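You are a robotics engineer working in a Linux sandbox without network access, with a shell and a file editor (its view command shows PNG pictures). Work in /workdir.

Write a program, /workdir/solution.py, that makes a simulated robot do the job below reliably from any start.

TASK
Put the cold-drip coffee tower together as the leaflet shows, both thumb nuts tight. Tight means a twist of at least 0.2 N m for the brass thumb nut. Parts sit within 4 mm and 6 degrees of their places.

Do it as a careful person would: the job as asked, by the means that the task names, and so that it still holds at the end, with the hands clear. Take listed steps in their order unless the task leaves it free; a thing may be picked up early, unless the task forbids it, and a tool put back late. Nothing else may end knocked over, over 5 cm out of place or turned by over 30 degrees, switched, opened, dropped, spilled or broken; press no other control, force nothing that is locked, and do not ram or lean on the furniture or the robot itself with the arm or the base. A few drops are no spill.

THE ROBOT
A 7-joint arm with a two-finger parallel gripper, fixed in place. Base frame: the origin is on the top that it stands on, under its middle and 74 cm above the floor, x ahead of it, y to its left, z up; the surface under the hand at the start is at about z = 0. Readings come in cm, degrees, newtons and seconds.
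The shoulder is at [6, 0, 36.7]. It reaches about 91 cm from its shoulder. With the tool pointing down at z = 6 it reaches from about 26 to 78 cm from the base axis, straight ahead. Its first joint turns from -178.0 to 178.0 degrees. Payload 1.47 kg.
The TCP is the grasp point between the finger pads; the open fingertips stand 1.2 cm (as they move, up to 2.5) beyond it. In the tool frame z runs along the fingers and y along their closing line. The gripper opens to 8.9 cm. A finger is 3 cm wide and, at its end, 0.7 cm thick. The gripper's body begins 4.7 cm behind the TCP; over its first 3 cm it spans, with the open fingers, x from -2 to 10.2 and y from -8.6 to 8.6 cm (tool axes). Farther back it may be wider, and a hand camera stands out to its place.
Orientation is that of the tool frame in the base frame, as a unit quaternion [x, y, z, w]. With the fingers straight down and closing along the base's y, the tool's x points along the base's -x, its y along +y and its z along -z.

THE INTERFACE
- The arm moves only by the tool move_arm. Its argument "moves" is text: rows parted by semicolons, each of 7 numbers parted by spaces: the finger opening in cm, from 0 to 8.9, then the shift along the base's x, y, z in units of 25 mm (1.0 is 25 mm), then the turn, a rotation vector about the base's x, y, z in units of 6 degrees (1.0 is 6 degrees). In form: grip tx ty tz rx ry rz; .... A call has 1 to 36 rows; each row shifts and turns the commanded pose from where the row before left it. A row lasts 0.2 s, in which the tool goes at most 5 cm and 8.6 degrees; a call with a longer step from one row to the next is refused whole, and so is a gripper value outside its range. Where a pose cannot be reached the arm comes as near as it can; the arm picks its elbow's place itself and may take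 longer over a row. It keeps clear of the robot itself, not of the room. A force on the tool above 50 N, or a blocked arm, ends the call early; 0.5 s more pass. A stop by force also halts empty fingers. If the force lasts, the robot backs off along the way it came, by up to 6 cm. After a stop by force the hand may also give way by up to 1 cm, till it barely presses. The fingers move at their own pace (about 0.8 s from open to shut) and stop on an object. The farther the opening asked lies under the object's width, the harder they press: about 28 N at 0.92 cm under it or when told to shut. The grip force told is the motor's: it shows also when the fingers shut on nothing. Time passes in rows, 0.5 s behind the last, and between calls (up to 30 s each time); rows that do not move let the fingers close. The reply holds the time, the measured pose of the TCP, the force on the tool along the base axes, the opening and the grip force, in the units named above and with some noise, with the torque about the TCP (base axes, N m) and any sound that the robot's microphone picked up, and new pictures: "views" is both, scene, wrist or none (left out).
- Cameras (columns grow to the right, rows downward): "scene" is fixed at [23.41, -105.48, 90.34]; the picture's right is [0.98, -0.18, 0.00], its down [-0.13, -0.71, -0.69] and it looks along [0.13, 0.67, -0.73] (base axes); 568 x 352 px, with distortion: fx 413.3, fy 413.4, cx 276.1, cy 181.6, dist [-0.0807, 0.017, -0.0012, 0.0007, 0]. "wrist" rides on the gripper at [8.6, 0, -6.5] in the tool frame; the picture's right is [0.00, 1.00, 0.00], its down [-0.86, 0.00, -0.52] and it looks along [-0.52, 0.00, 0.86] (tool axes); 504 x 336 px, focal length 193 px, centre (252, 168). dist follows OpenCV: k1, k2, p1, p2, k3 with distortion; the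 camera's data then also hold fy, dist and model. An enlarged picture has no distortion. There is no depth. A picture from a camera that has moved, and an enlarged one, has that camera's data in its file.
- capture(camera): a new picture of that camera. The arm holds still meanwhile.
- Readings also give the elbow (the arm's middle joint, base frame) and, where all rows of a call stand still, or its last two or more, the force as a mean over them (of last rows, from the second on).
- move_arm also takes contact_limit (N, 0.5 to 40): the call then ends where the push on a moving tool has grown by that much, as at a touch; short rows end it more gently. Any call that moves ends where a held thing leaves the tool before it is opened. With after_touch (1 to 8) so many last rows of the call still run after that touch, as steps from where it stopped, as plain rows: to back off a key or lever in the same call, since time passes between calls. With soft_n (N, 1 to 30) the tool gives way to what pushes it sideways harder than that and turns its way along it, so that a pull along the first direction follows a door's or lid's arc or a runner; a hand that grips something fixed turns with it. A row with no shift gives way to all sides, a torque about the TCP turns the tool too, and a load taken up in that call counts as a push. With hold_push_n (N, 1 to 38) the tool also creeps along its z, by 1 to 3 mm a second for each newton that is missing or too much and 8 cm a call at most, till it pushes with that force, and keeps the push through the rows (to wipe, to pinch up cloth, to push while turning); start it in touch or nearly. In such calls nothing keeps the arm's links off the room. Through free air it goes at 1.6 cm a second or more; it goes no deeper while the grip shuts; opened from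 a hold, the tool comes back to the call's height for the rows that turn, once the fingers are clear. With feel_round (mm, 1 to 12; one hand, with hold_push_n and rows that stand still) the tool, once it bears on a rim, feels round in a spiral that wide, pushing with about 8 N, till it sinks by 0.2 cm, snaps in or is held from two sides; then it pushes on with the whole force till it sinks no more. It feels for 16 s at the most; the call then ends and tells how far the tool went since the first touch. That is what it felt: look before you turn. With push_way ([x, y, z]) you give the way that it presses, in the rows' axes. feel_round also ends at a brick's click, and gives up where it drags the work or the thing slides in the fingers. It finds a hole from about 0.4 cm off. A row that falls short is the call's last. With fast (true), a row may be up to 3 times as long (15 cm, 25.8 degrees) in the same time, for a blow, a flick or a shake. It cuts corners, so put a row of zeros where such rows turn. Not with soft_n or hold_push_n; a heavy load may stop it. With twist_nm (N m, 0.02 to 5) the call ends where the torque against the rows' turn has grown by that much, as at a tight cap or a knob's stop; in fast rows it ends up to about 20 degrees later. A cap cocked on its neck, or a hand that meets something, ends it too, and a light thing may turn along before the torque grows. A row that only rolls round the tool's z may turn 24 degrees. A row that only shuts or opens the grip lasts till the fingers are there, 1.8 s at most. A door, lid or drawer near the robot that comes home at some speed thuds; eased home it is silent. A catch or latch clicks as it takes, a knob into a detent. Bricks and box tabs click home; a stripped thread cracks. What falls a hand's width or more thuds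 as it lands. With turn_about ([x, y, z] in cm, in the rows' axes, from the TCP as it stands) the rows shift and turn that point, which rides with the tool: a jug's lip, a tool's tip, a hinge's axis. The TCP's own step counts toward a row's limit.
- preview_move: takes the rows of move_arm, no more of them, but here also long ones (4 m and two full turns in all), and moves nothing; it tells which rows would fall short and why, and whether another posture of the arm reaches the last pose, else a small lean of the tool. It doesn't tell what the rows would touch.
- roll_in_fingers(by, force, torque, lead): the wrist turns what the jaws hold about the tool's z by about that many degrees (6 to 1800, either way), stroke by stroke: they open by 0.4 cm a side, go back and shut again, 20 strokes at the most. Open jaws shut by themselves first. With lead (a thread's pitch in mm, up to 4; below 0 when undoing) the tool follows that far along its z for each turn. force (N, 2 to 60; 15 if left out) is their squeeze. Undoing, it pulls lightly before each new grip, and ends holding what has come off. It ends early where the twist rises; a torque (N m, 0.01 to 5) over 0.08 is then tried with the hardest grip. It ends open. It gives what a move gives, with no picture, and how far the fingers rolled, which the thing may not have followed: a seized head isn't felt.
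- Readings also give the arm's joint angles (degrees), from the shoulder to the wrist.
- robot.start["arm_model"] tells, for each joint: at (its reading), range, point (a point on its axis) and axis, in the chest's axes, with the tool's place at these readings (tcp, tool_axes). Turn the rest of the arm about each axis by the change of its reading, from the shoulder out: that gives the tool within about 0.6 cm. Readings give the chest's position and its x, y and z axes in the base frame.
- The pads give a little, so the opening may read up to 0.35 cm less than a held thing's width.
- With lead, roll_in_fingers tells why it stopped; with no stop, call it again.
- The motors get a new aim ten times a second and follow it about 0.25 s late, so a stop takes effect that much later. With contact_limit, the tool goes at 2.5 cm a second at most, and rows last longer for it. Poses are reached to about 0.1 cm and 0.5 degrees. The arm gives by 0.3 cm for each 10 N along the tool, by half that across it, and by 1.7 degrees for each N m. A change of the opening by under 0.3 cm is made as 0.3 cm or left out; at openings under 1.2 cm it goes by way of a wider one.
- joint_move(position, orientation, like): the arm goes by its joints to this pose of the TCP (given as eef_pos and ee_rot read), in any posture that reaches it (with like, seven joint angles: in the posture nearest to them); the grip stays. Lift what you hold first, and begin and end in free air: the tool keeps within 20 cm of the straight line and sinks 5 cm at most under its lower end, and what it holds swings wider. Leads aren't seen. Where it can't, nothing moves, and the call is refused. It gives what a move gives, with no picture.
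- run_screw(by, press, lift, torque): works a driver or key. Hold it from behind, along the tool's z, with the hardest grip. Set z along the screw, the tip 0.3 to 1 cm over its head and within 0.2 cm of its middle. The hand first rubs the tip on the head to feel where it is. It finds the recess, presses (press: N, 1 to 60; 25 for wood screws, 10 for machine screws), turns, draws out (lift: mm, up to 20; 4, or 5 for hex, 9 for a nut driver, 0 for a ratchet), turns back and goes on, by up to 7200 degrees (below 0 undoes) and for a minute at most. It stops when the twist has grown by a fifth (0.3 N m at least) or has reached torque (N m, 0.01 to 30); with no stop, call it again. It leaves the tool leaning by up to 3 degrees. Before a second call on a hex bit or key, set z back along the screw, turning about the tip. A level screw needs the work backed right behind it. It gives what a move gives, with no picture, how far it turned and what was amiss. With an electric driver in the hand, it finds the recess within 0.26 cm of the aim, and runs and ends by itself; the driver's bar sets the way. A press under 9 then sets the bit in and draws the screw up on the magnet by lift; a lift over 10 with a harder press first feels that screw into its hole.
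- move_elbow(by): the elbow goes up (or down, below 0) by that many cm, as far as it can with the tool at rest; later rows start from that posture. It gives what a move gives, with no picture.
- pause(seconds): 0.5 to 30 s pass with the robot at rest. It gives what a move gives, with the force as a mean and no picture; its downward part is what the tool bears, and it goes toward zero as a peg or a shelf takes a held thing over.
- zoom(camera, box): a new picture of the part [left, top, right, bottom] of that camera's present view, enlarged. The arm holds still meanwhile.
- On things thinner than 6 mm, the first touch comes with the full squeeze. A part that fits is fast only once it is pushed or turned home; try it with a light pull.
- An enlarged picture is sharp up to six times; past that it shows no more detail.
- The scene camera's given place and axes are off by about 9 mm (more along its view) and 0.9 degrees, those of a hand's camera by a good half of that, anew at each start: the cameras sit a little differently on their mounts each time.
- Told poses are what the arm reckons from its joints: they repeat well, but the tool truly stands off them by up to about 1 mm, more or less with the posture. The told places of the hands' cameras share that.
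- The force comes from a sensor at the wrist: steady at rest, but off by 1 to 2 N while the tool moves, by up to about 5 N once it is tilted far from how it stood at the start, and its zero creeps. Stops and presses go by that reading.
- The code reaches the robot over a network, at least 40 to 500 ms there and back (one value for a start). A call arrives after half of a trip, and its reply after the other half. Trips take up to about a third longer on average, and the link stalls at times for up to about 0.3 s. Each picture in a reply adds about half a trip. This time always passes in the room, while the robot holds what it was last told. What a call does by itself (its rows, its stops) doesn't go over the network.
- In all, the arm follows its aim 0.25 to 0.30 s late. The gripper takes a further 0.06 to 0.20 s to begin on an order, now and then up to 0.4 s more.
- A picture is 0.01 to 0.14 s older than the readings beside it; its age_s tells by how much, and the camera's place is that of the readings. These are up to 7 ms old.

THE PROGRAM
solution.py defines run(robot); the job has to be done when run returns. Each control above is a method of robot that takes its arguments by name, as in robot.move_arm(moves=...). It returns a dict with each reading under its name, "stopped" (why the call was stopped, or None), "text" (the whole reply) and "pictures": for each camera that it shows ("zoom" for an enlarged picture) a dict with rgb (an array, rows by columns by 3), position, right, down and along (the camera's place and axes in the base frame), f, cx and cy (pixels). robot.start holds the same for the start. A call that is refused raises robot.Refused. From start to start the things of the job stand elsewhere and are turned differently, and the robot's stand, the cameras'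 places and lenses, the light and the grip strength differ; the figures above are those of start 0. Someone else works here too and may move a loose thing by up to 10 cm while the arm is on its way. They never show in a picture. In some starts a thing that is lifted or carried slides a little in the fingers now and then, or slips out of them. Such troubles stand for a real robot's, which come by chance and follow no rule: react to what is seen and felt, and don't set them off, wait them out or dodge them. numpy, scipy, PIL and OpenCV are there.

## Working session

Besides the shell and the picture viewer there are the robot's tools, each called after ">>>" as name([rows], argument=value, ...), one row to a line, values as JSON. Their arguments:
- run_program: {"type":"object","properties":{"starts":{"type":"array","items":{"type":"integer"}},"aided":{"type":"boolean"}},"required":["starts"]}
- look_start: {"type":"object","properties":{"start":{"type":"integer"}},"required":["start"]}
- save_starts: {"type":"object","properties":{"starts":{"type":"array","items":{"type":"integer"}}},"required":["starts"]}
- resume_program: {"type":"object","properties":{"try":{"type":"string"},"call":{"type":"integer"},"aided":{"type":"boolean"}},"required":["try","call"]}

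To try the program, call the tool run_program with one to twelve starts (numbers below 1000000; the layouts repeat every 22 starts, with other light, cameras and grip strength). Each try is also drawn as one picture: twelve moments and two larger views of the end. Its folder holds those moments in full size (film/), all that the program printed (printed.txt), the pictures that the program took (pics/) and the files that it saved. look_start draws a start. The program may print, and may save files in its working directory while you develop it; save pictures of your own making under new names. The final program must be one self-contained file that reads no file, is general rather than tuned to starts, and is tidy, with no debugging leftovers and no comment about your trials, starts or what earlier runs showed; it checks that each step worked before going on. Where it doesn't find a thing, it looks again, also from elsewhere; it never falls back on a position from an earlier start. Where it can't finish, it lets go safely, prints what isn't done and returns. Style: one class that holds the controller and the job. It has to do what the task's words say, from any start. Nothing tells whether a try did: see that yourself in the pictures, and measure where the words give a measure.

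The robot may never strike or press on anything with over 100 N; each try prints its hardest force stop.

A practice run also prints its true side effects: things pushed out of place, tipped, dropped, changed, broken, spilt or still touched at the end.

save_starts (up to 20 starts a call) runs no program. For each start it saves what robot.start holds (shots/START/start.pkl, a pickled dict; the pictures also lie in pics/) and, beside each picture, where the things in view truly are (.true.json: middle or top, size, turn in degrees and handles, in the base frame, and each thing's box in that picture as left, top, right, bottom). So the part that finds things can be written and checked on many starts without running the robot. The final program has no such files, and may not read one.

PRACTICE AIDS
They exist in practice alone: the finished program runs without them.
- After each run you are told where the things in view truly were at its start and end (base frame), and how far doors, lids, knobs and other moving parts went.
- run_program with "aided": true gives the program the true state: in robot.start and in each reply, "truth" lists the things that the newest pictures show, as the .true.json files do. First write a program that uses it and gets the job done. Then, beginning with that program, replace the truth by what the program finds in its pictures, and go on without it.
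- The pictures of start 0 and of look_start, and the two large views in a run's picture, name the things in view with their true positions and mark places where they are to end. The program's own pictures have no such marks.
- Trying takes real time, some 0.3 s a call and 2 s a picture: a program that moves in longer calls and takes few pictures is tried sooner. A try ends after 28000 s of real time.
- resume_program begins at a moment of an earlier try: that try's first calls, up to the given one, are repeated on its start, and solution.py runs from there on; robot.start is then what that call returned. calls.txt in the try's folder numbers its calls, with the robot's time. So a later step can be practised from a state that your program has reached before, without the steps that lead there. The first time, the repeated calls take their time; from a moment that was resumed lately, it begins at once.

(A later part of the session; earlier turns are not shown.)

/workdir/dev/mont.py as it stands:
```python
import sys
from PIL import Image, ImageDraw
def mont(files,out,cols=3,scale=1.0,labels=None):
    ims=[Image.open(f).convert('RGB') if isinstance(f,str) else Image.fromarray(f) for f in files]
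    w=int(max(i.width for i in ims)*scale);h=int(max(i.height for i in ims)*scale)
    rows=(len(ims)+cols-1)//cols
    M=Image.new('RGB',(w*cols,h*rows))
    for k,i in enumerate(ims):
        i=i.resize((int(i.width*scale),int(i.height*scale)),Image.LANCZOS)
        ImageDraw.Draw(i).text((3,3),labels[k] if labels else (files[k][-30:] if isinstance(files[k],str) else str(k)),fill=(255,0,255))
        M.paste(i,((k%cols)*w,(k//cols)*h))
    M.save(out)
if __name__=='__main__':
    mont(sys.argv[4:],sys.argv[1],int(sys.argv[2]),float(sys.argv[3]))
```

View /workdir/v/a.png

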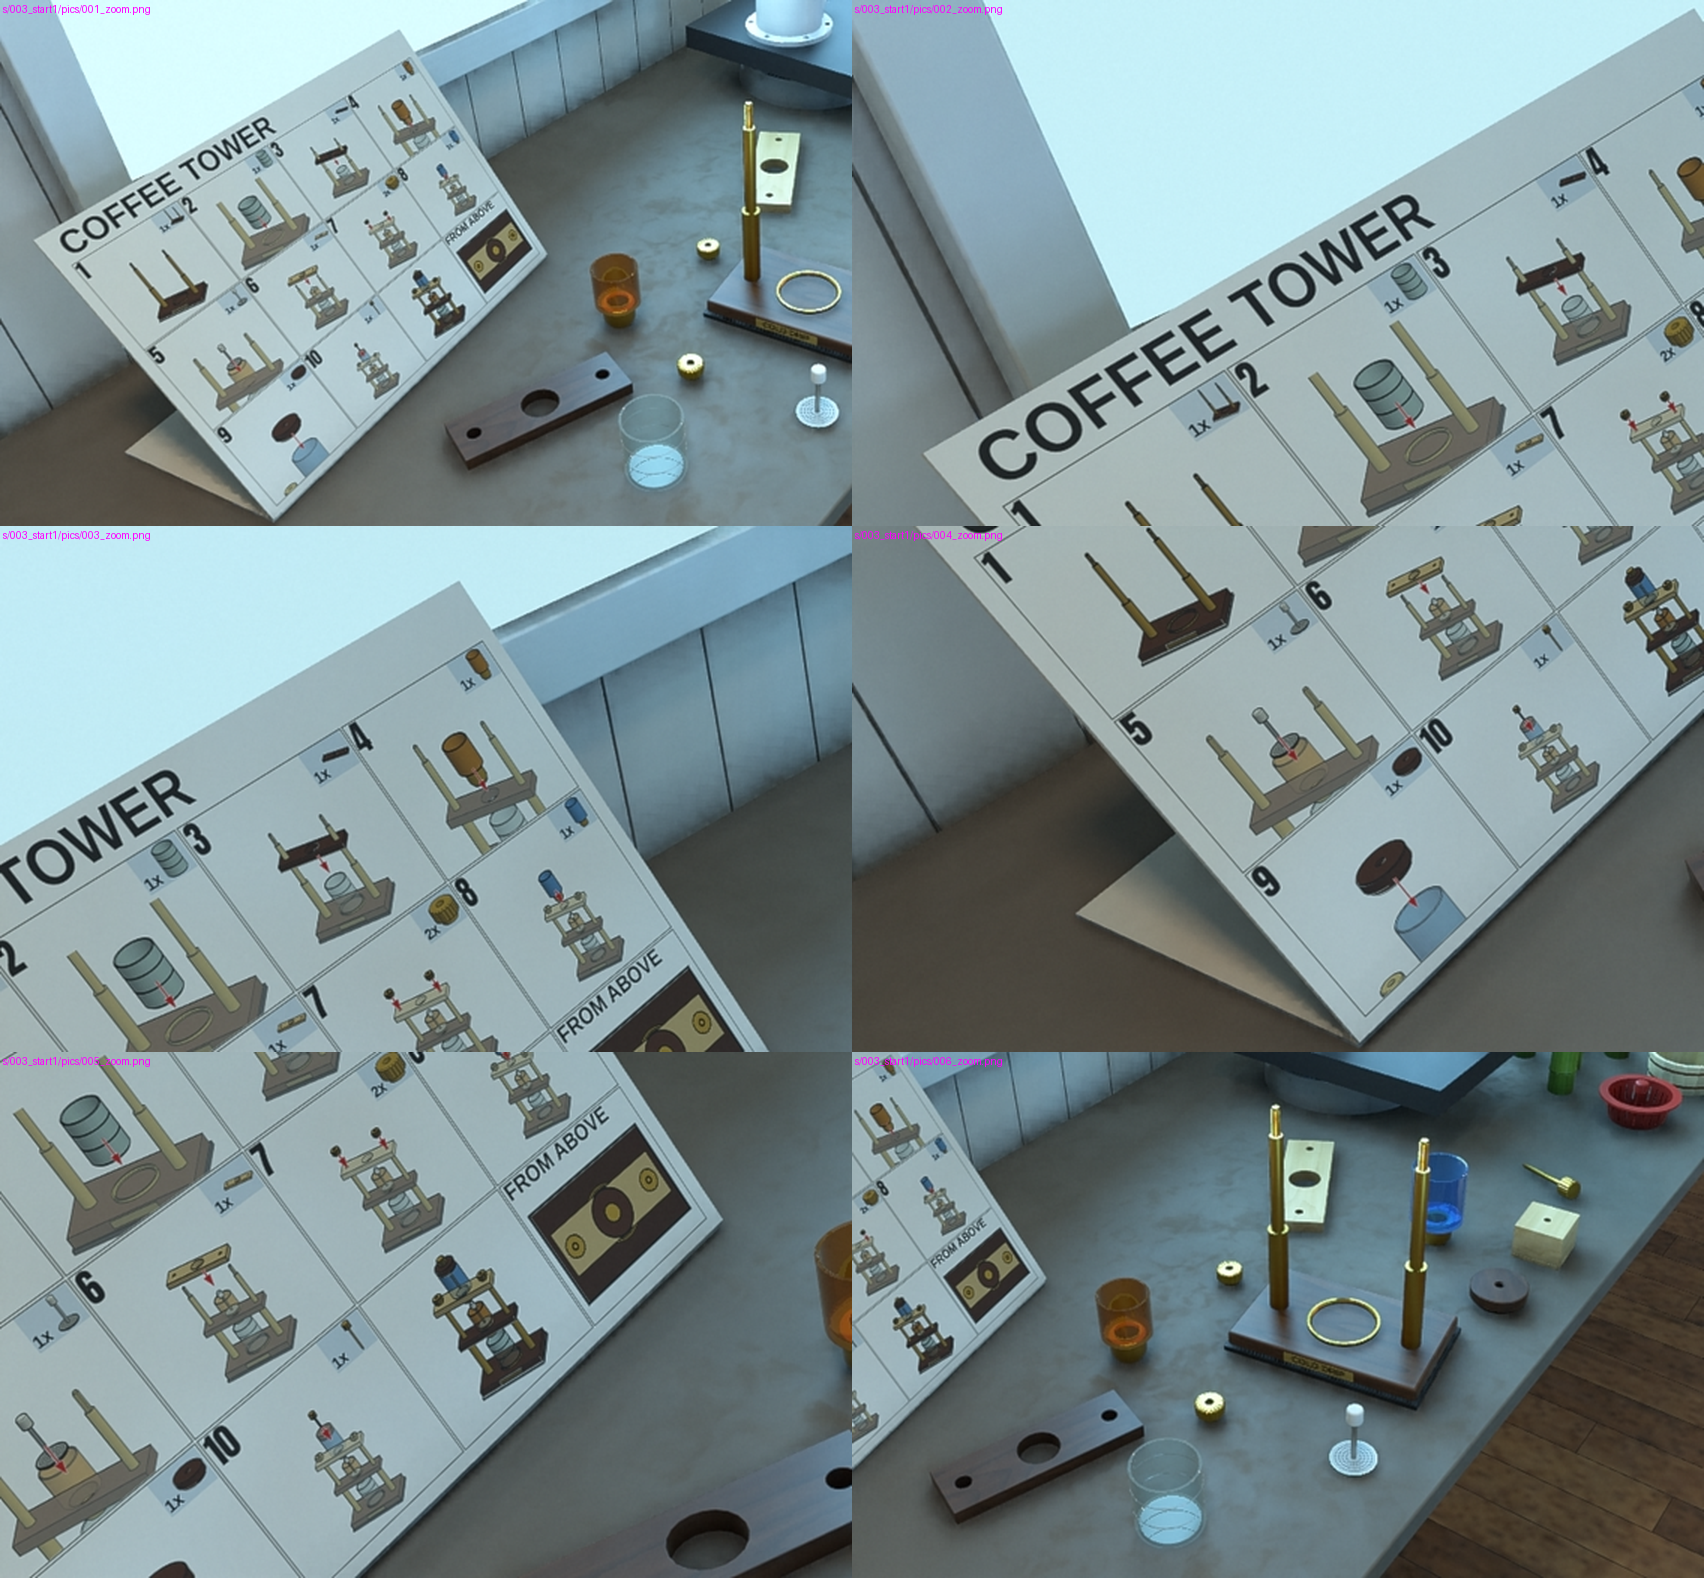

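View /workdir/runs/003_start1/film.png

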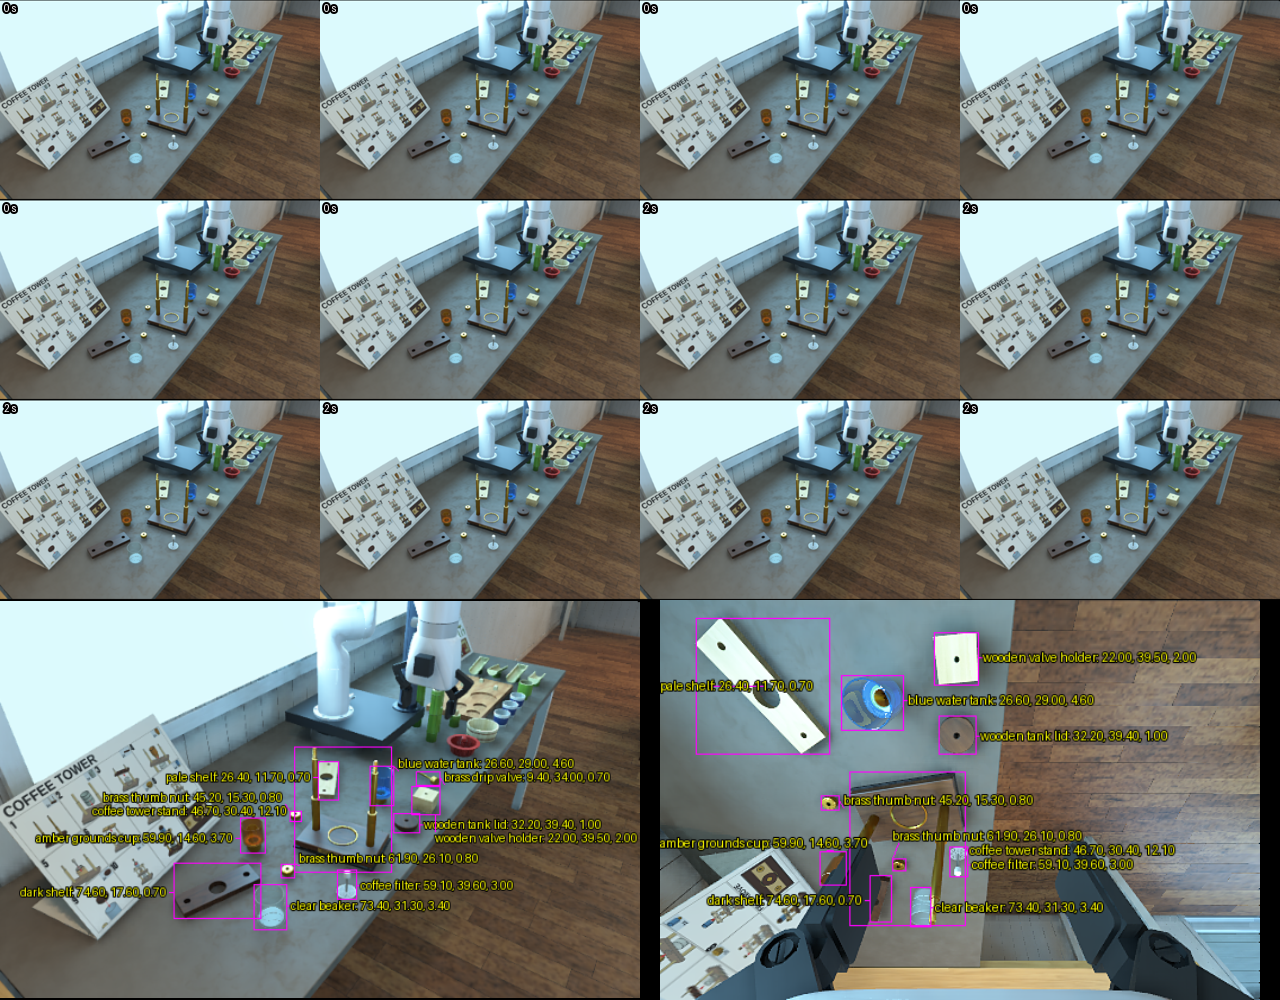

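```bash
cd /workdir; cat > dev/stats.py <<'E'
import json,glob,pickle,numpy as np,collections
S=collections.defaultdict(list)
for s in range(22):
    try: t=json.load(open(f'shots/{s}/pics/000_scene.true.json'))
    except: continue
    d=pickle.load(open(f'shots/{s}/start.pkl','rb'))
    st=[x for x in t['things'] if 'stand' in x['name']][0]
    print(s,len(t['things']),'eef',d['eef_pos'],d['ee_rot'],'stand',st['centre'],st['yaw'],'cam',d['pictures']['scene']['position'],d['pictures']['scene']['f'],d['pictures']['wrist']['f'],d['pictures']['wrist']['rgb'].shape,d['pictures']['scene']['rgb'].shape,'chest',d['chest position'])
    for x in t['things']: S[x['name']].append((s,x))
for n,l in S.items():
    print(n,len(l),set(tuple(x['size']) for s,x in l),set(x['tilt'] for s,x in l),set(x['centre'][2] for s,x in l), set(k for s,x in l for k in x))
    print('   r',[int(np.hypot(*x['centre'][:2])) for s,x in l])
E
python3 dev/stats.py
```

```text
0 12 eef [38.7, -32.27, 30.58] [0.0, 1.0, 0.0, 0.0] stand [44.1, -34.7, 12.1] -40.0 cam [  23.41 -105.48   90.34] 413.3 192.8 (336, 504, 3) (352, 568, 3) chest [0.01, 0.01, 36.7]
1 12 eef [30.54, 40.36, 31.2] [0.0, 1.0, 0.0, 0.0] stand [46.7, 30.4, 12.1] 100.0 cam [116.91  74.19  71.49] 417.0 192.8 (336, 504, 3) (352, 568, 3) chest [-0.0, 0.01, 36.7]
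2 12 eef [44.63, -20.3, 35.43] [0.0, 1.0, 0.0, 0.0] stand [24.4, -37.9, 12.1] 87.0 cam [  80.49 -109.19  121.86] 447.0 192.8 (336, 504, 3) (352, 568, 3) chest [0.01, 0.01, 36.73]
3 12 eef [52.98, 7.0, 36.6] [-0.001, 1.0, 0.001, 0.002] stand [43.1, 20.4, 12.1] 81.0 cam [90.72 84.39 82.53] 409.7 192.8 (336, 504, 3) (352, 568, 3) chest [-0.0, -0.02, 36.69]
4 12 eef [22.96, -28.81, 27.85] [-0.001, 1.0, 0.0, 0.0] stand [45.9, -15.2, 12.1] -125.0 cam [158.42 -38.76  89.06] 447.0 192.8 (336, 504, 3) (352, 568, 3) chest [0.03, -0.01, 36.7]
5 12 eef [37.71, 10.57, 36.55] [0.0, 1.0, 0.0, 0.0] stand [44.4, -18.5, 12.1] -40.0 cam [116.12 -12.43  97.33] 444.0 192.8 (336, 504, 3) (352, 568, 3) chest [-0.0, -0.01, 36.69]
6 14 eef [28.82, 23.47, 26.1] [0.0, 1.0, 0.0, 0.0] stand [39.2, -6.0, 12.1] 135.0 cam [131.08 -23.35  67.03] 403.2 192.8 (336, 504, 3) (352, 568, 3) chest [0.02, -0.01, 36.7]
7 14 eef [46.51, 21.34, 29.26] [0.0, 1.0, 0.0, 0.0] stand [48.3, -17.4, 12.1] 131.0 cam [168.91 -53.26  87.08] 447.0 192.8 (336, 504, 3) (352, 568, 3) chest [0.0, 0.0, 36.7]
8 12 eef [46.09, -4.52, 26.09] [0.0, 1.0, 0.0, 0.001] stand [41.7, 23.5, 12.1] 89.0 cam [-11.7   58.93  79.44] 347.6 192.8 (336, 504, 3) (352, 568, 3) chest [-0.01, 0.0, 36.71]
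9 14 eef [10.23, 49.72, 31.25] [0.001, 1.0, -0.001, 0.0] stand [45.6, 26.0, 12.1] -176.0 cam [151.51  70.73 109.88] 447.0 192.8 (336, 504, 3) (352, 568, 3) chest [0.01, 0.0, 36.71]
10 12 eef [45.33, 9.14, 28.6] [0.0, 1.0, 0.0, 0.0] stand [45.8, 17.1, 12.1] 16.0 cam [93.76 86.42 88.29] 447.0 192.8 (336, 504, 3) (352, 568, 3) chest [-0.01, 0.0, 36.71]
11 12 eef [27.77, 31.94, 34.8] [-0.001, 1.0, 0.0, 0.0] stand [46.9, 13.2, 12.1] -103.0 cam [131.51  96.65 107.8 ] 447.0 192.8 (336, 504, 3) (352, 568, 3) chest [0.0, 0.01, 36.72]
12 11 eef [35.24, -37.77, 32.05] [0.0, 1.0, 0.001, -0.001] stand [10.4, -28.1, 12.1] 6.0 cam [ 76.35 -84.16  95.57] 427.0 192.8 (336, 504, 3) (352, 568, 3) chest [0.01, 0.0, 36.7]
13 12 eef [42.42, 11.55, 33.96] [0.0, 1.0, 0.0, 0.0] stand [41.2, -12.0, 12.1] 130.0 cam [134.95 -21.4  132.4 ] 447.0 192.8 (336, 504, 3) (352, 568, 3) chest [-0.08, -0.08, 36.7]
15 12 eef [45.88, -6.58, 34.83] [0.0, 1.0, -0.001, 0.001] stand [45.9, 4.3, 12.1] -159.0 cam [148.85  74.14  83.23] 447.0 192.8 (336, 504, 3) (352, 568, 3) chest [0.01, 0.01, 36.7]
16 11 eef [44.45, -15.13, 33.41] [0.001, 1.0, 0.0, 0.0] stand [53.6, 25.5, 12.1] -85.0 cam [ 0.76 71.55 80.98] 364.1 192.8 (336, 504, 3) (352, 568, 3) chest [0.01, 0.01, 36.7]
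17 12 eef [40.48, 14.07, 36.29] [0.0, 1.0, 0.0, 0.0] stand [45.7, -14.9, 12.1] 107.0 cam [130.46 -25.45 129.32] 447.0 192.8 (336, 504, 3) (352, 568, 3) chest [0.0, 0.01, 36.7]
18 12 eef [45.9, -6.13, 33.53] [-0.001, 1.0, 0.0, 0.0] stand [39.6, -6.3, 12.1] 66.0 cam [ 49.68 116.13  89.79] 447.0 192.8 (336, 504, 3) (352, 568, 3) chest [-0.01, 0.01, 36.7]
19 12 eef [28.21, 30.59, 28.04] [0.0, 1.0, 0.001, 0.0] stand [40.8, 25.3, 12.1] -77.0 cam [96.62 78.47 86.15] 410.7 192.8 (336, 504, 3) (352, 568, 3) chest [0.0, 0.01, 36.71]
coffee tower stand 19 {(19.6, 12.2, 24.2)} {0} {12.1} {'foot_top_z', 'centre', 'yaw', 'size', 'tilt', 'box', 'name'}
   r [56, 55, 45, 47, 48, 48, 39, 51, 47, 52, 48, 48, 29, 42, 46, 59, 48, 40, 48]
clear beaker 19 {(5.8, 5.8, 6.8)} {0} {3.4} {'foot_top_z', 'centre', 'yaw', 'size', 'tilt', 'box', 'name'}
   r [35, 79, 64, 52, 80, 61, 56, 53, 57, 88, 64, 60, 46, 63, 71, 89, 82, 72, 69]
dark shelf 19 {(17.4, 5.6, 1.4)} {0} {0.7} {'foot_top_z', 'centre', 'yaw', 'size', 'tilt', 'box', 'name'}
   r [25, 76, 65, 80, 73, 79, 64, 81, 74, 68, 77, 79, 60, 64, 80, 76, 72, 57, 69]
amber grounds cup 19 {(5.0, 5.0, 7.4)} {0} {3.7} {'foot_top_z', 'centre', 'yaw', 'size', 'tilt', 'box', 'name'}
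   r [48, 61, 76, 89, 68, 79, 69, 70, 86, 81, 78, 81, 46, 59, 52, 65, 59, 61, 63]
coffee filter 19 {(4.1, 4.1, 6.0)} {0} {3.0} {'foot_top_z', 'centre', 'yaw', 'size', 'tilt', 'box', 'name'}
   r [55, 71, 83, 76, 63, 54, 64, 73, 76, 62, 66, 69, 59, 74, 62, 54, 39, 58, 85]
pale shelf 19 {(17.4, 5.6, 1.4)} {0} {0.7} {'foot_top_z', 'centre', 'yaw', 'size', 'tilt', 'box', 'name'}
   r [79, 28, 34, 24, 29, 21, 28, 36, 26, 33, 25, 29, 34, 28, 23, 32, 23, 26, 24]
blue water tank 19 {(5.8, 5.8, 9.2)} {0} {4.6} {'foot_top_z', 'centre', 'yaw', 'size', 'tilt', 'box', 'name'}
   r [65, 39, 39, 68, 39, 48, 42, 61, 62, 55, 53, 47, 31, 38, 31, 30, 36, 36, 47]
wooden tank lid 19 {(5.8, 5.8, 1.9)} {0} {1.0} {'foot_top_z', 'centre', 'yaw', 'size', 'tilt', 'box', 'name'}
   r [74, 50, 41, 33, 25, 32, 30, 52, 39, 42, 36, 29, 29, 42, 21, 35, 24, 38, 32]
brass drip valve 19 {(2.2, 2.2, 8.7)} {43, 83} {0.7, 0.8, 2.7} {'foot_top_z', 'centre', 'yaw', 'size', 'tilt', 'box', 'name'}
   r [85, 35, 29, 52, 43, 45, 29, 34, 33, 43, 56, 53, 38, 48, 46, 41, 29, 45, 44]
brass thumb nut 38 {(2.7, 2.7, 1.6)} {0} {0.8} {'foot_top_z', 'centre', 'yaw', 'size', 'tilt', 'box', 'name'}
   r [55, 65, 47, 67, 50, 36, 62, 71, 52, 50, 53, 67, 53, 40, 56, 38, 64, 57, 43, 51, 79, 46, 62, 51, 40, 52, 28, 44, 35, 67, 58, 74, 29, 50, 71, 44, 76, 54]
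wooden valve holder 12 {(5.2, 5.2, 4.0)} {0} {2.0} {'foot_top_z', 'centre', 'yaw', 'size', 'tilt', 'box', 'name'}
   r [78, 45, 41, 37, 40, 45, 45, 45, 46, 36, 40, 38]
leaflet 5 {(42.0, 19.3, 26.5)} {0} {13.3} {'foot_top_z', 'centre', 'yaw', 'size', 'tilt', 'box', 'name'}
   r [71, 69, 77, 79, 76]
tall bamboo post 3 {(3.4, 3.4, 18.7)} {0} {9.4} {'foot_top_z', 'centre', 'yaw', 'size', 'tilt', 'box', 'name'}
   r [37, 28, 28]
red strainer 3 {(9.9, 9.9, 5.0)} {0} {2.5} {'foot_top_z', 'centre', 'yaw', 'size', 'tilt', 'box', 'name'}
   r [44, 38, 38]
```

```bash
cd /workdir; cat > dev/lib0.py <<'E'
import numpy as np, json
from scipy.spatial.transform import Rotation as Rot
def Rz(a): return Rot.from_euler('z',a,degrees=True).as_matrix()
def down(yaw,tilt=0):
    # yaw: heading of the camera's view (tool -x); tilt>0 leans the fingers toward that heading
    return Rz(yaw)@Rot.from_euler('y',-tilt,degrees=True).as_matrix()@np.diag([-1.,1,-1])
def project(pic,P):
    P=np.atleast_2d(P)-pic['position']
    x=P@pic['right']/(P@pic['along']); y=P@pic['down']/(P@pic['along'])
    if 'dist' in pic:
        k1,k2,p1,p2,k3=pic['dist']; r=x*x+y*y; g=1+k1*r+k2*r*r+k3*r**3
        x,y=x*g+2*p1*x*y+p2*(r+2*x*x),y*g+p1*(r+2*y*y)+2*p2*x*y
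    return np.c_[pic['cx']+pic['f']*x,pic['cy']+pic.get('fy',pic['f'])*y]
class B:
    def __init__(s,robot):
        s.r=robot; s.last=robot.start; s.grip=min(8.9,robot.start['gripper_width']); s.scene=robot.start['pictures'].get('scene'); s.w0=robot.start['pictures'].get('wrist')
    @property
    def p(s): return np.array(s.last['eef_pos'])
    @property
    def R(s): return Rot.from_quat(s.last['ee_rot']).as_matrix()
    def go(s,p=None,R=None,grip=None,step=4.0,rstep=7,**kw):
        p=s.p if p is None else np.array(p,float); R=s.R if R is None else R
        if grip is not None: s.grip=grip
        d=p-s.p; rv=np.degrees(Rot.from_matrix(R@s.R.T).as_rotvec())
        n=max(1,int(np.ceil(max(np.linalg.norm(d)/step,np.linalg.norm(rv)/rstep))))
        row=' '.join('%.4f'%v for v in [s.grip,*(d/n/2.5),*(rv/n/6)])
        while n>0:
            k=min(n,36); n-=k
            s.last=s.r.move_arm(moves=';'.join([row]*k),**kw)
            if s.last['stopped']: print('STOP',s.last['stopped']); break
        return s.last
    def jm(s,p,R,**kw):
        s.last=s.r.joint_move(position=[float(v) for v in p],orientation=[float(v) for v in Rot.from_matrix(R).as_quat()],**kw)
        return s.last
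    def zs(s,P,rad):
        u=project(s.scene,P)[0]; h=s.scene['f']*rad/np.linalg.norm(P-s.scene['position'])
        return s.r.zoom(camera='scene',box=[int(max(0,u[0]-h)),int(max(0,u[1]-h)),int(min(568,u[0]+h)),int(min(352,u[1]+h))])
    def wcam(s):
        R=s.R
        return dict(position=s.p+R@[8.6,0,-6.5],right=R@[0,1,0],down=R@[-.8554,0,-.5179],along=R@[-.5179,0,.8554],f=192.8,cx=252,cy=168)
    def zw(s,P,rad):
        c=s.wcam(); u=project(c,P)[0]; h=c['f']*rad/((P-c['position'])@c['along'])
        return s.r.zoom(camera='wrist',box=[int(max(0,u[0]-h)),int(max(0,u[1]-h)),int(min(504,u[0]+h)),int(min(336,u[1]+h))])
E
cat > solution.py <<'E'
import os,sys,time
def run(robot):
    print(os.getcwd(), os.listdir('.'), os.path.exists('/workdir/dev/lib0.py'), __file__ if '__file__' in globals() else None, os.cpu_count())
    print([a for a in dir(robot) if not a.startswith('_')])
    print(robot.start['truth'])
    r=robot.move_arm(moves="8.9 0 0 1 0 0 0")
    print(r)
    r=robot.preview_move(moves="8.9 30 0 0 0 0 0")
    print(r)
E
```

```text
(no output)
```

>>> run_program(starts=[1], aided=true)

```text
start 1: the program ran to its end; ended at 1 s after 2 calls; force stops 0; side effects: none; picture: runs/004_start1/film.png
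truly, at the start (base frame, cm): coffee tower stand middle [46.7, 30.4, 12.1], turned 100.0 degrees; clear beaker middle [73.4, 31.3, 3.4], turned 146.0 degrees; dark shelf middle [74.6, 17.6, 0.7], turned 161.0 degrees; amber grounds cup middle [59.9, 14.6, 3.7], turned 46.0 degrees; coffee filter middle [59.1, 39.6, 3.0], turned -9.0 degrees; pale shelf middle [26.4, 11.7, 0.7], turned -150.0 degrees; blue water tank middle [26.6, 29.0, 4.6], turned -23.0 degrees; wooden tank lid middle [32.2, 39.4, 1.0], turned -142.0 degrees; brass drip valve middle [9.4, 34.0, 0.7], turned 155.0 degrees; brass thumb nut middle [45.2, 15.3, 0.8], turned -45.0 degrees; brass thumb nut middle [61.9, 26.1, 0.8], turned 93.0 degrees; wooden valve holder middle [22.0, 39.5, 2.0], turned -175.0 degrees
truly, at the end (base frame, cm): coffee tower stand middle [46.7, 30.4, 12.1], turned 100.0 degrees; clear beaker middle [73.4, 31.3, 3.4], turned 146.0 degrees; dark shelf middle [74.6, 17.6, 0.7], turned 161.0 degrees; amber grounds cup middle [59.9, 14.6, 3.7], turned 46.0 degrees; coffee filter middle [59.1, 39.6, 3.0], turned -9.0 degrees; pale shelf middle [26.4, 11.7, 0.7], turned -150.0 degrees; blue water tank middle [26.6, 29.0, 4.6], turned -23.0 degrees; wooden tank lid middle [32.2, 39.4, 1.0], turned -142.0 degrees; brass drip valve middle [9.4, 34.0, 0.7], turned 155.0 degrees; brass thumb nut middle [45.2, 15.3, 0.8], turned -45.0 degrees; brass thumb nut middle [61.9, 26.1, 0.8], turned 93.0 degrees; wooden valve holder middle [22.0, 39.5, 2.0], turned -175.0 degrees
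: 'brass drip valve', 'centre': [9.4, 34.0, 0.7], 'size': [2.2, 2.2, 8.7], 'yaw': 155.0, 'tilt': 83, 'foot_top_z': [-1.0, 2.5]}, {'name': 'brass thumb nut', 'centre': [45.2, 15.3, 0.8], 'size': [2.7, 2.7, 1.6], 'yaw': -45.0, 'tilt': 0, 'foot_top_z': [0.0, 1.6]}, {'name': 'brass thumb nut', 'centre': [61.9, 26.1, 0.8], 'size': [2.7, 2.7, 1.6], 'yaw': 93.0, 'tilt': 0, 'foot_top_z': [0.0, 1.6]}, {'name': 'wooden valve holder', 'centre': [22.0, 39.5, 2.0], 'size': [5.2, 5.2, 4.0], 'yaw': -175.0, 'tilt': 0, 'foot_top_z': [0.0, 4.0]}], 'pictures': {}}
{'stopped': None, 'text': 'would fall short: row 1 (row 1: the arm is stretched; short by 43.8 cm and 0.0 degrees; no clear posture reaches the last pose from here)', 'would fall short': 'row 1 (row 1: the arm is stretched; short by 43.8 cm and 0.0 degrees; no clear posture reaches the last pose from here)', 'truth': [{'name': 'coffee tower stand', 'centre': [46.7, 30.4, 12.1], 'size': [19.6, 12.2, 24.2], 'yaw': 100.0, 'tilt': 0, 'foot_top_z': [0.0, 24.2]}, {'name': 'clear beaker', 'centre': [73.4, 31.3, 3.4], 'size': [5.8, 5.8, 6.8], 'yaw': 146.0, 'tilt': 0, 'foot_top_z': [0.0, 6.8]}, {'name': 'dark shelf', 'centre': [74.6, 17.6, 0.7], 'size': [17.4, 5.6, 1.4], 'yaw': 161.0, 'tilt': 0, 'foot_top_z': [0.0, 1.4]}, {'name': 'amber grounds cup', 'centre': [59.9, 14.6, 3.7], 'size': [5.0, 5.0, 7.4], 'yaw': 46.0, 'tilt': 0, 'foot_top_z': [0.0, 7.4]}, {'name': 'coffee filter', 'centre': [59.1, 39.6, 3.0], 'size': [4.1, 4.1, 6.0], 'yaw': -9.0, 'tilt': 0, 'foot_top_z': [0.0, 6.0]}, {'name': 'pale shelf', 'centre': [26.4, 11.7, 0.7], 'size': [17.4, 5.6, 1.4], 'yaw': -150.0, 'tilt': 0, 'foot_top_z': [0.0, 1.4]}, {'name': 'blue water tank', 'centre': [26.6, 29.0, 4.6], 'size': [5.8, 5.8, 9.2], 'yaw': -23.0, 'tilt': 0, 'foot_top_z': [0.0, 9.2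]}, {'name': 'wooden tank lid', 'centre': [32.2, 39.4, 1.0], 'size': [5.8, 5.8, 1.9], 'yaw': -142.0, 'tilt': 0, 'foot_top_z': [0.0, 1.9]}, {'name': 'brass drip valve', 'centre': [9.4, 34.0, 0.7], 'size': [2.2, 2.2, 8.7], 'yaw': 155.0, 'tilt': 83, 'foot_top_z': [-1.0, 2.5]}, {'name': 'brass thumb nut', 'centre': [45.2, 15.3, 0.8], 'size': [2.7, 2.7, 1.6], 'yaw': -45.0, 'tilt': 0, 'foot_top_z': [0.0, 1.6]}, {'name': 'brass thumb nut', 'centre': [61.9, 26.1, 0.8], 'size': [2.7, 2.7, 1.6], 'yaw': 93.0, 'tilt': 0, 'foot_top_z': [0.0, 1.6]}, {'name': 'wooden valve holder', 'centre': [22.0, 39.5, 2.0], 'size': [5.2, 5.2, 4.0], 'yaw': -175.0, 'tilt': 0, 'foot_top_z': [0.0, 4.0]}], 'pictures': {}}
```

```bash
cd /workdir; cut -c1-900 runs/004_start1/printed.txt; cat runs/004_start1/calls.txt
```

```text
/workdir/runs/004_start1 ['.link', 'solution.py', 'printed.txt', 'pics'] True solution.py 2
['Refused', 'start']
[{'name': 'coffee tower stand', 'centre': [46.7, 30.4, 12.1], 'size': [19.6, 12.2, 24.2], 'yaw': 100.0, 'tilt': 0, 'foot_top_z': [0.0, 24.2]}, {'name': 'clear beaker', 'centre': [73.4, 31.3, 3.4], 'size': [5.8, 5.8, 6.8], 'yaw': 146.0, 'tilt': 0, 'foot_top_z': [0.0, 6.8]}, {'name': 'dark shelf', 'centre': [74.6, 17.6, 0.7], 'size': [17.4, 5.6, 1.4], 'yaw': 161.0, 'tilt': 0, 'foot_top_z': [0.0, 1.4]}, {'name': 'amber grounds cup', 'centre': [59.9, 14.6, 3.7], 'size': [5.0, 5.0, 7.4], 'yaw': 46.0, 'tilt': 0, 'foot_top_z': [0.0, 7.4]}, {'name': 'coffee filter', 'centre': [59.1, 39.6, 3.0], 'size': [4.1, 4.1, 6.0], 'yaw': -9.0, 'tilt': 0, 'foot_top_z': [0.0, 6.0]}, {'name': 'pale shelf', 'centre': [26.4, 11.7, 0.7], 'size': [17.4, 5.6, 1.4], 'yaw': -150.0, 'tilt': 0, 'foot_top_z': [0.0, 1.4]}, {'name': 'blue water tank', 'centre': [26.6, 29.0, 4.6], 'size': [5.8, 5.8, 9.2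], 'yaw': -23.0, 'ti
{'stopped': None, 'text': "time: 0.8\neef_pos: [30.53, 40.35, 33.72]\nee_rot: [0.0, 1.0, 0.001, 0.0]\ncontact_force: [0.2, 0.0, 0.1]\nmoment: [0.0, 0.02, 0.01]\ngripper_width: 8.88\ngripper_force: 0.1\njoint angles: [52.7, 0.1, 6.1, 115.1, 0.0, 64.7, -121.3]\nelbow: [8.79, 4.51, 66.0]\njoints allow a turn about the tool's z of: [290.0, -50.0]\nchest position: [-0.0, 0.01, 36.7]\nchest axes: [[1.0, 0.0, 0.0], [0.0, 1.0, 0.0], [0.0, 0.0, 1.0]]", 'time': 0.8, 'eef_pos': [30.53, 40.35, 33.72], 'ee_rot': [0.0, 1.0, 0.001, 0.0], 'contact_force': [0.2, 0.0, 0.1], 'moment': [0.0, 0.02, 0.01], 'gripper_width': 8.88, 'gripper_force': 0.1, 'joint angles': [52.7, 0.1, 6.1, 115.1, 0.0, 64.7, -121.3], 'elbow': [8.79, 4.51, 66.0], "joints allow a turn about the tool's z of": [290.0, -50.0], 'chest position': [-0.0, 0.01, 36.7], 'chest axes': [[1.0, 0.0, 0.0], [0.0, 1.0, 0.0], [0.0, 0.0, 1.0]], 'truth':
{'stopped': None, 'text': 'would fall short: row 1 (row 1: the arm is stretched; short by 43.8 cm and 0.0 degrees; no clear posture reaches the last pose from here)', 'would fall short': 'row 1 (row 1: the arm is stretched; short by 43.8 cm and 0.0 degrees; no clear posture reaches the last pose from here)', 'truth': [{'name': 'coffee tower stand', 'centre': [46.7, 30.4, 12.1], 'size': [19.6, 12.2, 24.2], 'yaw': 100.0, 'tilt': 0, 'foot_top_z': [0.0, 24.2]}, {'name': 'clear beaker', 'centre': [73.4, 31.3, 3.4], 'size': [5.8, 5.8, 6.8], 'yaw': 146.0, 'tilt': 0, 'foot_top_z': [0.0, 6.8]}, {'name': 'dark shelf', 'centre': [74.6, 17.6, 0.7], 'size': [17.4, 5.6, 1.4], 'yaw': 161.0, 'tilt': 0, 'foot_top_z': [0.0, 1.4]}, {'name': 'amber grounds cup', 'centre': [59.9, 14.6, 3.7], 'size': [5.0, 5.0, 7.4], 'yaw': 46.0, 'tilt': 0, 'foot_top_z': [0.0, 7.4]}, {'name': 'coffee filter',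 'centre': [59.1,
1 0.8 s move_arm
2 1.1 s preview_move
```

```bash
cd /workdir; cat > solution.py <<'E'
import sys; sys.path.insert(0,'/workdir/dev')
from lib0 import *
def run(robot):
    b=B(robot)
    P=np.array([55,35,32.])
    v=P+[0,0,8]-b.scene['position']; v/=np.linalg.norm(v)
    z=np.array([0,0,-1.]); z-=v*(z@v); z/=np.linalg.norm(z)
    b.go(b.p+[0,0,5])
    for name,x in (('side',np.cross(v,z)),('front',-v),('back',v)):
        R=np.c_[x,np.cross(z,x),z]
        try: b.jm(P,R)
        except robot.Refused as e: print(e); continue
        for g in (8.9,5.6,0):
            if name=='back' and g!=5.6: continue
            b.go(grip=g)
            b.zs(P-z*7,13)
            print(name,g,b.last['eef_pos'],b.last['ee_rot'],b.last['joint angles'],b.last['gripper_width'])
E
```

```text
(no output)
```

>>> run_program(starts=[1])

```text
start 1: the program ran to its end; ended at 25 s after 18 calls; force stops 0; side effects: none; picture: runs/005_start1/film.png
truly, at the start (base frame, cm): coffee tower stand middle [46.7, 30.4, 12.1], turned 100.0 degrees; clear beaker middle [73.4, 31.3, 3.4], turned 146.0 degrees; dark shelf middle [74.6, 17.6, 0.7], turned 161.0 degrees; amber grounds cup middle [59.9, 14.6, 3.7], turned 46.0 degrees; coffee filter middle [59.1, 39.6, 3.0], turned -9.0 degrees; pale shelf middle [26.4, 11.7, 0.7], turned -150.0 degrees; blue water tank middle [26.6, 29.0, 4.6], turned -23.0 degrees; wooden tank lid middle [32.2, 39.4, 1.0], turned -142.0 degrees; brass drip valve middle [9.4, 34.0, 0.7], turned 155.0 degrees; brass thumb nut middle [45.2, 15.3, 0.8], turned -45.0 degrees; brass thumb nut middle [61.9, 26.1, 0.8], turned 93.0 degrees; wooden valve holder middle [22.0, 39.5, 2.0], turned -175.0 degrees
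truly, at the end (base frame, cm): coffee tower stand middle [46.7, 30.4, 12.1], turned 100.0 degrees; clear beaker middle [73.4, 31.3, 3.4], turned 146.0 degrees; dark shelf middle [74.6, 17.6, 0.7], turned 161.0 degrees; amber grounds cup middle [59.9, 14.6, 3.7], turned 46.0 degrees; coffee filter middle [59.1, 39.6, 3.0], turned -9.0 degrees; pale shelf middle [26.4, 11.7, 0.7], turned -150.0 degrees; blue water tank middle [26.6, 29.0, 4.6], turned -23.0 degrees; wooden tank lid middle [32.2, 39.4, 1.0], turned -142.0 degrees; brass drip valve middle [9.4, 34.0, 0.7], turned 155.0 degrees; brass thumb nut middle [45.2, 15.3, 0.8], turned -45.0 degrees; brass thumb nut middle [61.9, 26.1, 0.8], turned 93.0 degrees; wooden valve holder middle [22.0, 39.5, 2.0], turned -175.0 degrees
side 8.9 [54.96, 35.01, 32.01] [0.858, -0.472, 0.098, -0.175] [90.7, 20.4, -59.2, 111.9, 26.8, 36.2, 75.5] 8.88
side 5.6 [54.96, 35.01, 32.01] [0.858, -0.472, 0.098, -0.175] [90.7, 20.4, -59.2, 111.9, 26.8, 36.2, 75.5] 5.6
side 0 [54.97, 35.01, 32.01] [0.858, -0.472, 0.098, -0.175] [90.7, 20.4, -59.2, 111.9, 26.8, 36.2, 75.5] 0.0
front 8.9 [54.98, 35.0, 31.98] [0.94, 0.272, 0.196, -0.056] [28.9, 11.1, 7.4, 113.2, -5.5, 32.4, 7.5] 8.88
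front 5.6 [54.98, 35.0, 31.97] [0.94, 0.272, 0.196, -0.056] [28.9, 11.1, 7.4, 113.2, -5.5, 32.4, 7.5] 5.6
front 0 [54.98, 35.0, 31.96] [0.941, 0.272, 0.196, -0.055] [28.9, 11.1, 7.4, 113.2, -5.5, 32.4, 7.5] 0.0
back 5.6 [55.03, 35.01, 31.98] [-0.272, 0.941, 0.056, 0.195] [-19.6, 21.2, 60.3, 111.5, -32.8, 37.6, -154.4] 5.56
```

```bash
cd /workdir; cat > dev/ov.py <<'E'
import json,numpy as np,cv2,sys
sys.path.insert(0,'/workdir/dev')
from lib0 import *
from PIL import Image
def load(f):
    d=json.load(open(f.replace('.png','.json')))
    d={k:(np.array(v) if isinstance(v,list) else v) for k,v in d.items()}
    d['rgb']=np.array(Image.open(f).convert('RGB')); return d
def rect(pic,O,U,V,ur,vr,ppc=30,grid=1,gamma=1):
    us=np.arange(ur[0],ur[1],1/ppc); vs=np.arange(vr[1],vr[0],-1/ppc)
    uu,vv=np.meshgrid(us,vs)
    P=O+uu.reshape(-1,1)*U+vv.reshape(-1,1)*V
    m=project(pic,P).reshape(*uu.shape,2).astype(np.float32)-0.5
    im=cv2.remap(pic['rgb'],m[...,0],m[...,1],cv2.INTER_CUBIC)
    im=(255*(im/255.)**gamma).astype(np.uint8)
    if grid:
        o=im.copy()
        for u in range(int(np.ceil(ur[0])),int(ur[1])+1):
            x=int(round((u-ur[0])*ppc))
            if u%grid==0: cv2.line(o,(x,0),(x,o.shape[0]),(255,0,255) if u%5==0 else (255,255,0),1)
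            if u%2==0: cv2.putText(im,str(u),(x+1,10),0,.35,(255,0,0)); cv2.putText(o,str(u),(x+1,10),0,.35,(255,0,0))
        for v in range(int(np.ceil(vr[0])),int(vr[1])+1):
            y=int(round((vr[1]-v)*ppc))
            if v%grid==0: cv2.line(o,(0,y),(o.shape[1],y),(255,0,255) if v%5==0 else (255,255,0),1)
            if v%2==0: cv2.putText(im,str(v),(1,y-1),0,.35,(255,0,0)); cv2.putText(o,str(v),(1,y-1),0,.35,(255,0,0))
        im=cv2.addWeighted(im,.75,o,.25,0)
    return im
E
cat > /tmp/a.py <<'E'
import sys; sys.path.insert(0,'/workdir/dev')
from ov import *; from mont import mont
import glob
fs=sorted(glob.glob('runs/005_start1/pics/*zoom.png'))
qs=[[0.858, -0.472, 0.098, -0.175]]*3+[[0.94, 0.272, 0.196, -0.056]]*3+[[-0.272, 0.941, 0.056, 0.195]]
ims=[]
for k,(f,q) in enumerate(zip(fs,qs)):
    R=Rot.from_quat(q).as_matrix()
    if k in (3,):pass
    ims.append(rect(load(f),np.array([55,35,32.]),R[:,0] if k<3 else R[:,1],-R[:,2],(-7,13) if k<3 else (-10,10),(-4,19),ppc=28,gamma=.7))
mont([ims[i] for i in (0,1,6,3,4,5)],'v/a.png',3,1)
E
python3 /tmp/a.py
```

```text
(no output)
```

View /workdir/v/a.png

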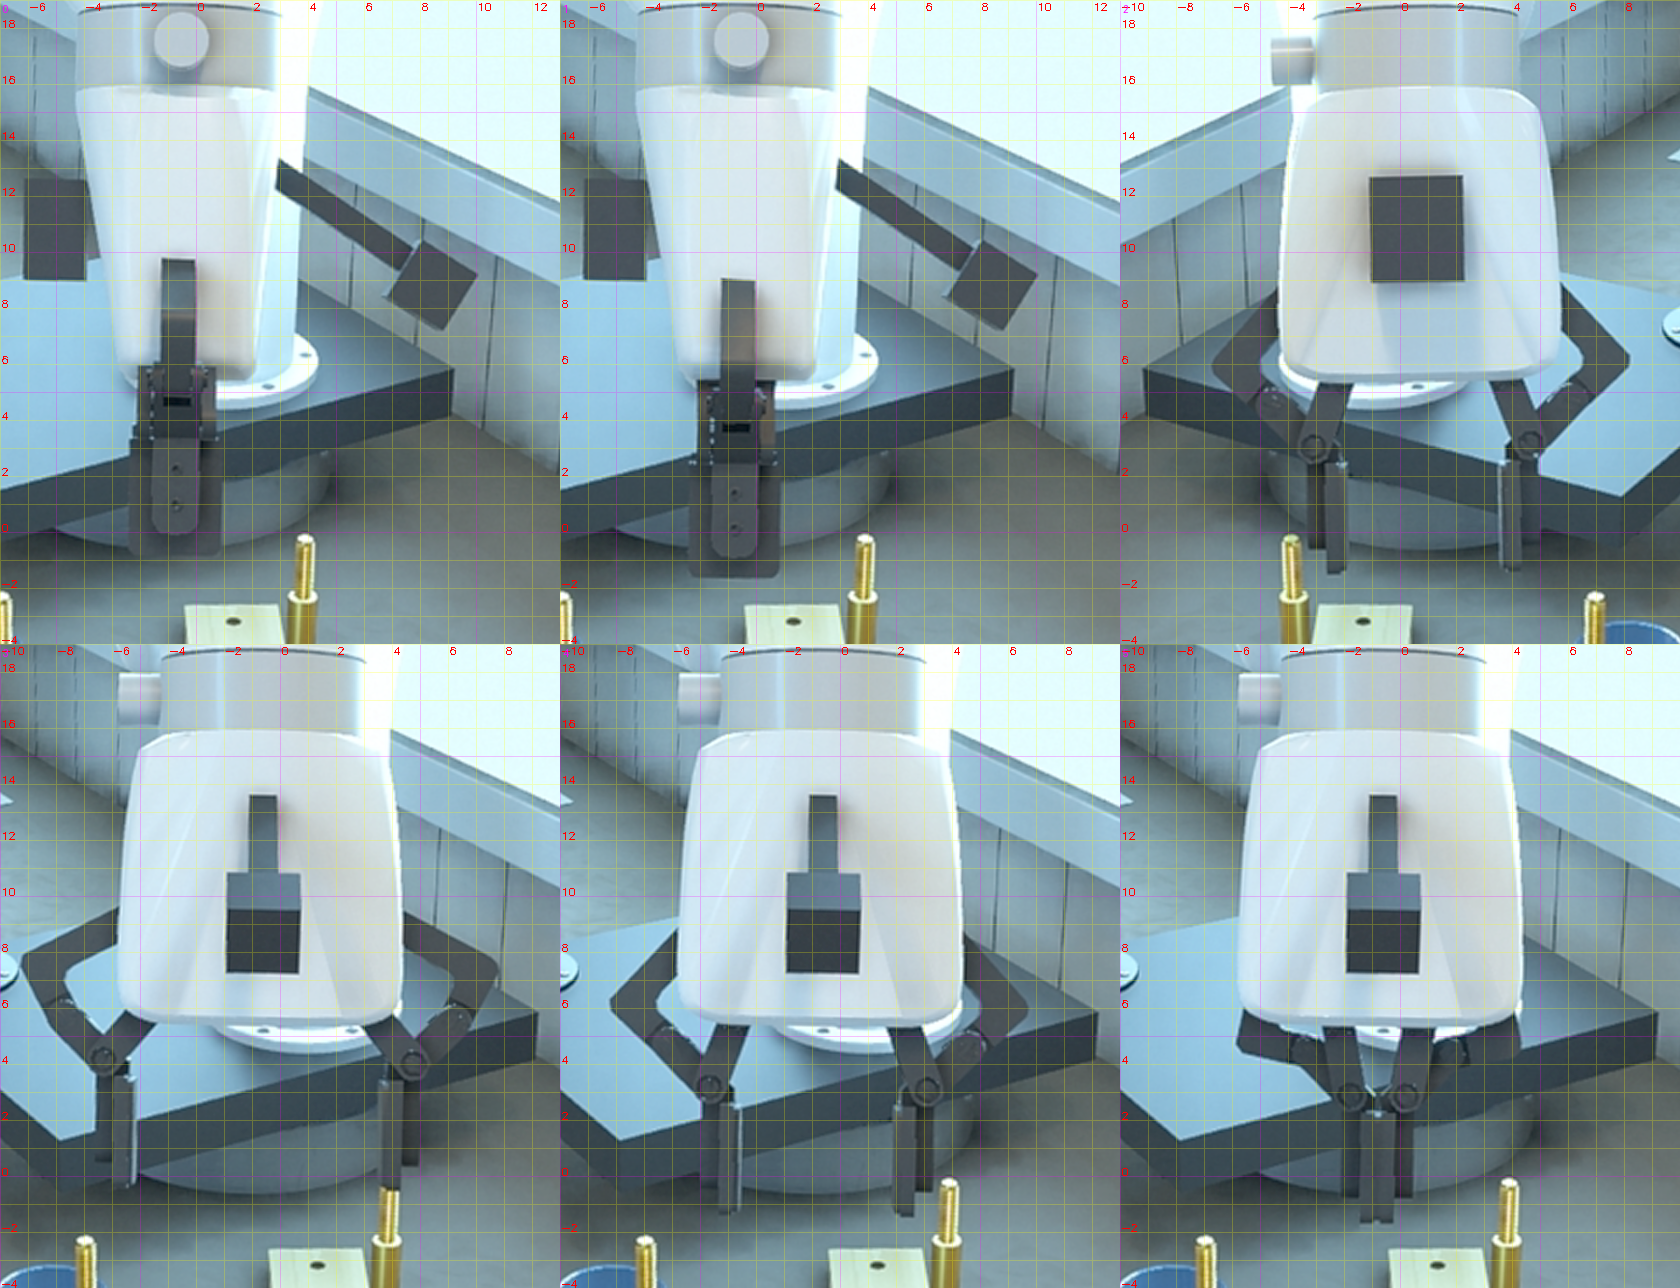

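```bash
cd /workdir; cat > solution.py <<'E'
import sys; sys.path.insert(0,'/workdir/dev')
from lib0 import *
def run(robot):
    b=B(robot)
    T=robot.start['truth']
    for t in T:
        c=np.array(t['centre'])
        b.zs(c,max(t['size'])*.6 if 'shelf' not in t['name'] else 6); print('scene',t['name'])
    st=T[0]; c=np.array(st['centre']); u=Rz(st['yaw'])[:,0]
    for sg in (-1,1):
        for z in (4,12,21):
            b.zs(np.r_[(c+sg*6.8*u)[:2],z],4)
    b.go(b.p+[0,0,5])
    for t in T:
        c=np.array(t['centre'])
        yaw=np.degrees(np.arctan2(c[1],c[0]-6))
        R=down(yaw,-20)
        cam=np.r_[c[:2],38.]
        if np.hypot(*c[:2])>62: R=down(yaw,0); cam[:2]*=60/np.hypot(*c[:2])
        try: b.jm(cam-R@[8.6,0,-6.5],R)
        except robot.Refused as e: print(e); continue
        b.zw(np.r_[c[:2],min(c[2],3)],max(t['size'])*.55); print('wrist',t['name'],b.last['joint angles'])
E
```

```text
(no output)
```

>>> run_program(starts=[1], aided=true)

```text
start 1: the program ran to its end; ended at 35 s after 42 calls; force stops 0; side effects: none; picture: runs/006_start1/film.png
truly, at the start (base frame, cm): coffee tower stand middle [46.7, 30.4, 12.1], turned 100.0 degrees; clear beaker middle [73.4, 31.3, 3.4], turned 146.0 degrees; dark shelf middle [74.6, 17.6, 0.7], turned 161.0 degrees; amber grounds cup middle [59.9, 14.6, 3.7], turned 46.0 degrees; coffee filter middle [59.1, 39.6, 3.0], turned -9.0 degrees; pale shelf middle [26.4, 11.7, 0.7], turned -150.0 degrees; blue water tank middle [26.6, 29.0, 4.6], turned -23.0 degrees; wooden tank lid middle [32.2, 39.4, 1.0], turned -142.0 degrees; brass drip valve middle [9.4, 34.0, 0.7], turned 155.0 degrees; brass thumb nut middle [45.2, 15.3, 0.8], turned -45.0 degrees;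 brass thumb nut middle [61.9, 26.1, 0.8], turned 93.0 degrees; wooden valve holder middle [22.0, 39.5, 2.0], turned -175.0 degrees
truly, at the end (base frame, cm): coffee tower stand middle [46.7, 30.4, 12.1], turned 100.0 degrees; clear beaker middle [73.4, 31.3, 3.4], turned 146.0 degrees; dark shelf middle [74.6, 17.6, 0.7], turned 161.0 degrees; amber grounds cup middle [59.9, 14.6, 3.7], turned 46.0 degrees; coffee filter middle [59.1, 39.6, 3.0], turned -9.0 degrees; pale shelf middle [26.4, 11.7, 0.7], turned -150.0 degrees; blue water tank middle [26.6, 29.0, 4.6], turned -23.0 degrees; wooden tank lid middle [32.2, 39.4, 1.0], turned -142.0 degrees; brass drip valve middle [9.4, 34.0, 0.7], turned 155.0 degrees; brass thumb nut middle [45.2, 15.3, 0.8], turned -45.0 degrees; brass thumb nut middle [61.9, 26.1, 0.8], turned 93.0 degrees; wooden valve holder middle [22.0, 39.5, 2.0], turned -175.0 degrees
scene coffee tower stand
scene clear beaker
scene dark shelf
scene amber grounds cup
scene coffee filter
scene pale shelf
scene blue water tank
scene wooden tank lid
scene brass drip valve
scene brass thumb nut
scene brass thumb nut
scene wooden valve holder
wrist coffee tower stand [1.5, 71.6, 91.9, 60.1, -65.2, 118.3, -150.2]
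wrist clear beaker [-15.1, 67.8, 91.5, 67.9, -69.5, 99.7, -150.1]
wrist dark shelf [-27.2, 65.0, 88.4, 70.0, -65.9, 96.9, -150.4]
it found no way there; nothing moved
wrist coffee filter [-2.3, 62.8, 83.6, 66.9, -62.7, 95.0, -152.5]
wrist pale shelf [-58.1, 59.6, 110.2, 129.2, -41.4, 97.0, -135.4]
wrist blue water tank [-16.2, 49.6, 92.0, 109.0, -39.5, 95.8, -145.5]
wrist wooden tank lid [14.2, 52.5, 70.9, 76.2, -40.7, 102.0, -154.5]
wrist brass drip valve [9.8, 39.6, 89.8, 112.9, -32.0, 90.1, -151.2]
wrist brass thumb nut [-29.8, 85.7, 111.6, 89.1, -70.4, 126.2, -133.0]
wrist brass thumb nut [-13.9, 77.8, 105.7, 67.8, -84.4, 109.1, -148.6]
wrist wooden valve holder [14.1, 73.9, 100.4, 88.2, -60.5, 116.0, -138.4]
```

```bash
cd /workdir; f=($(ls runs/006_start1/pics/*zoom.png)); python3 dev/mont.py v/a.png 3 1 ${f[@]:0:12}; python3 dev/mont.py v/b.png 3 1 ${f[@]:12:6};  python3 dev/mont.py v/c.png 3 1.1 ${f[@]:18:12}
```

```text
(no output)
```

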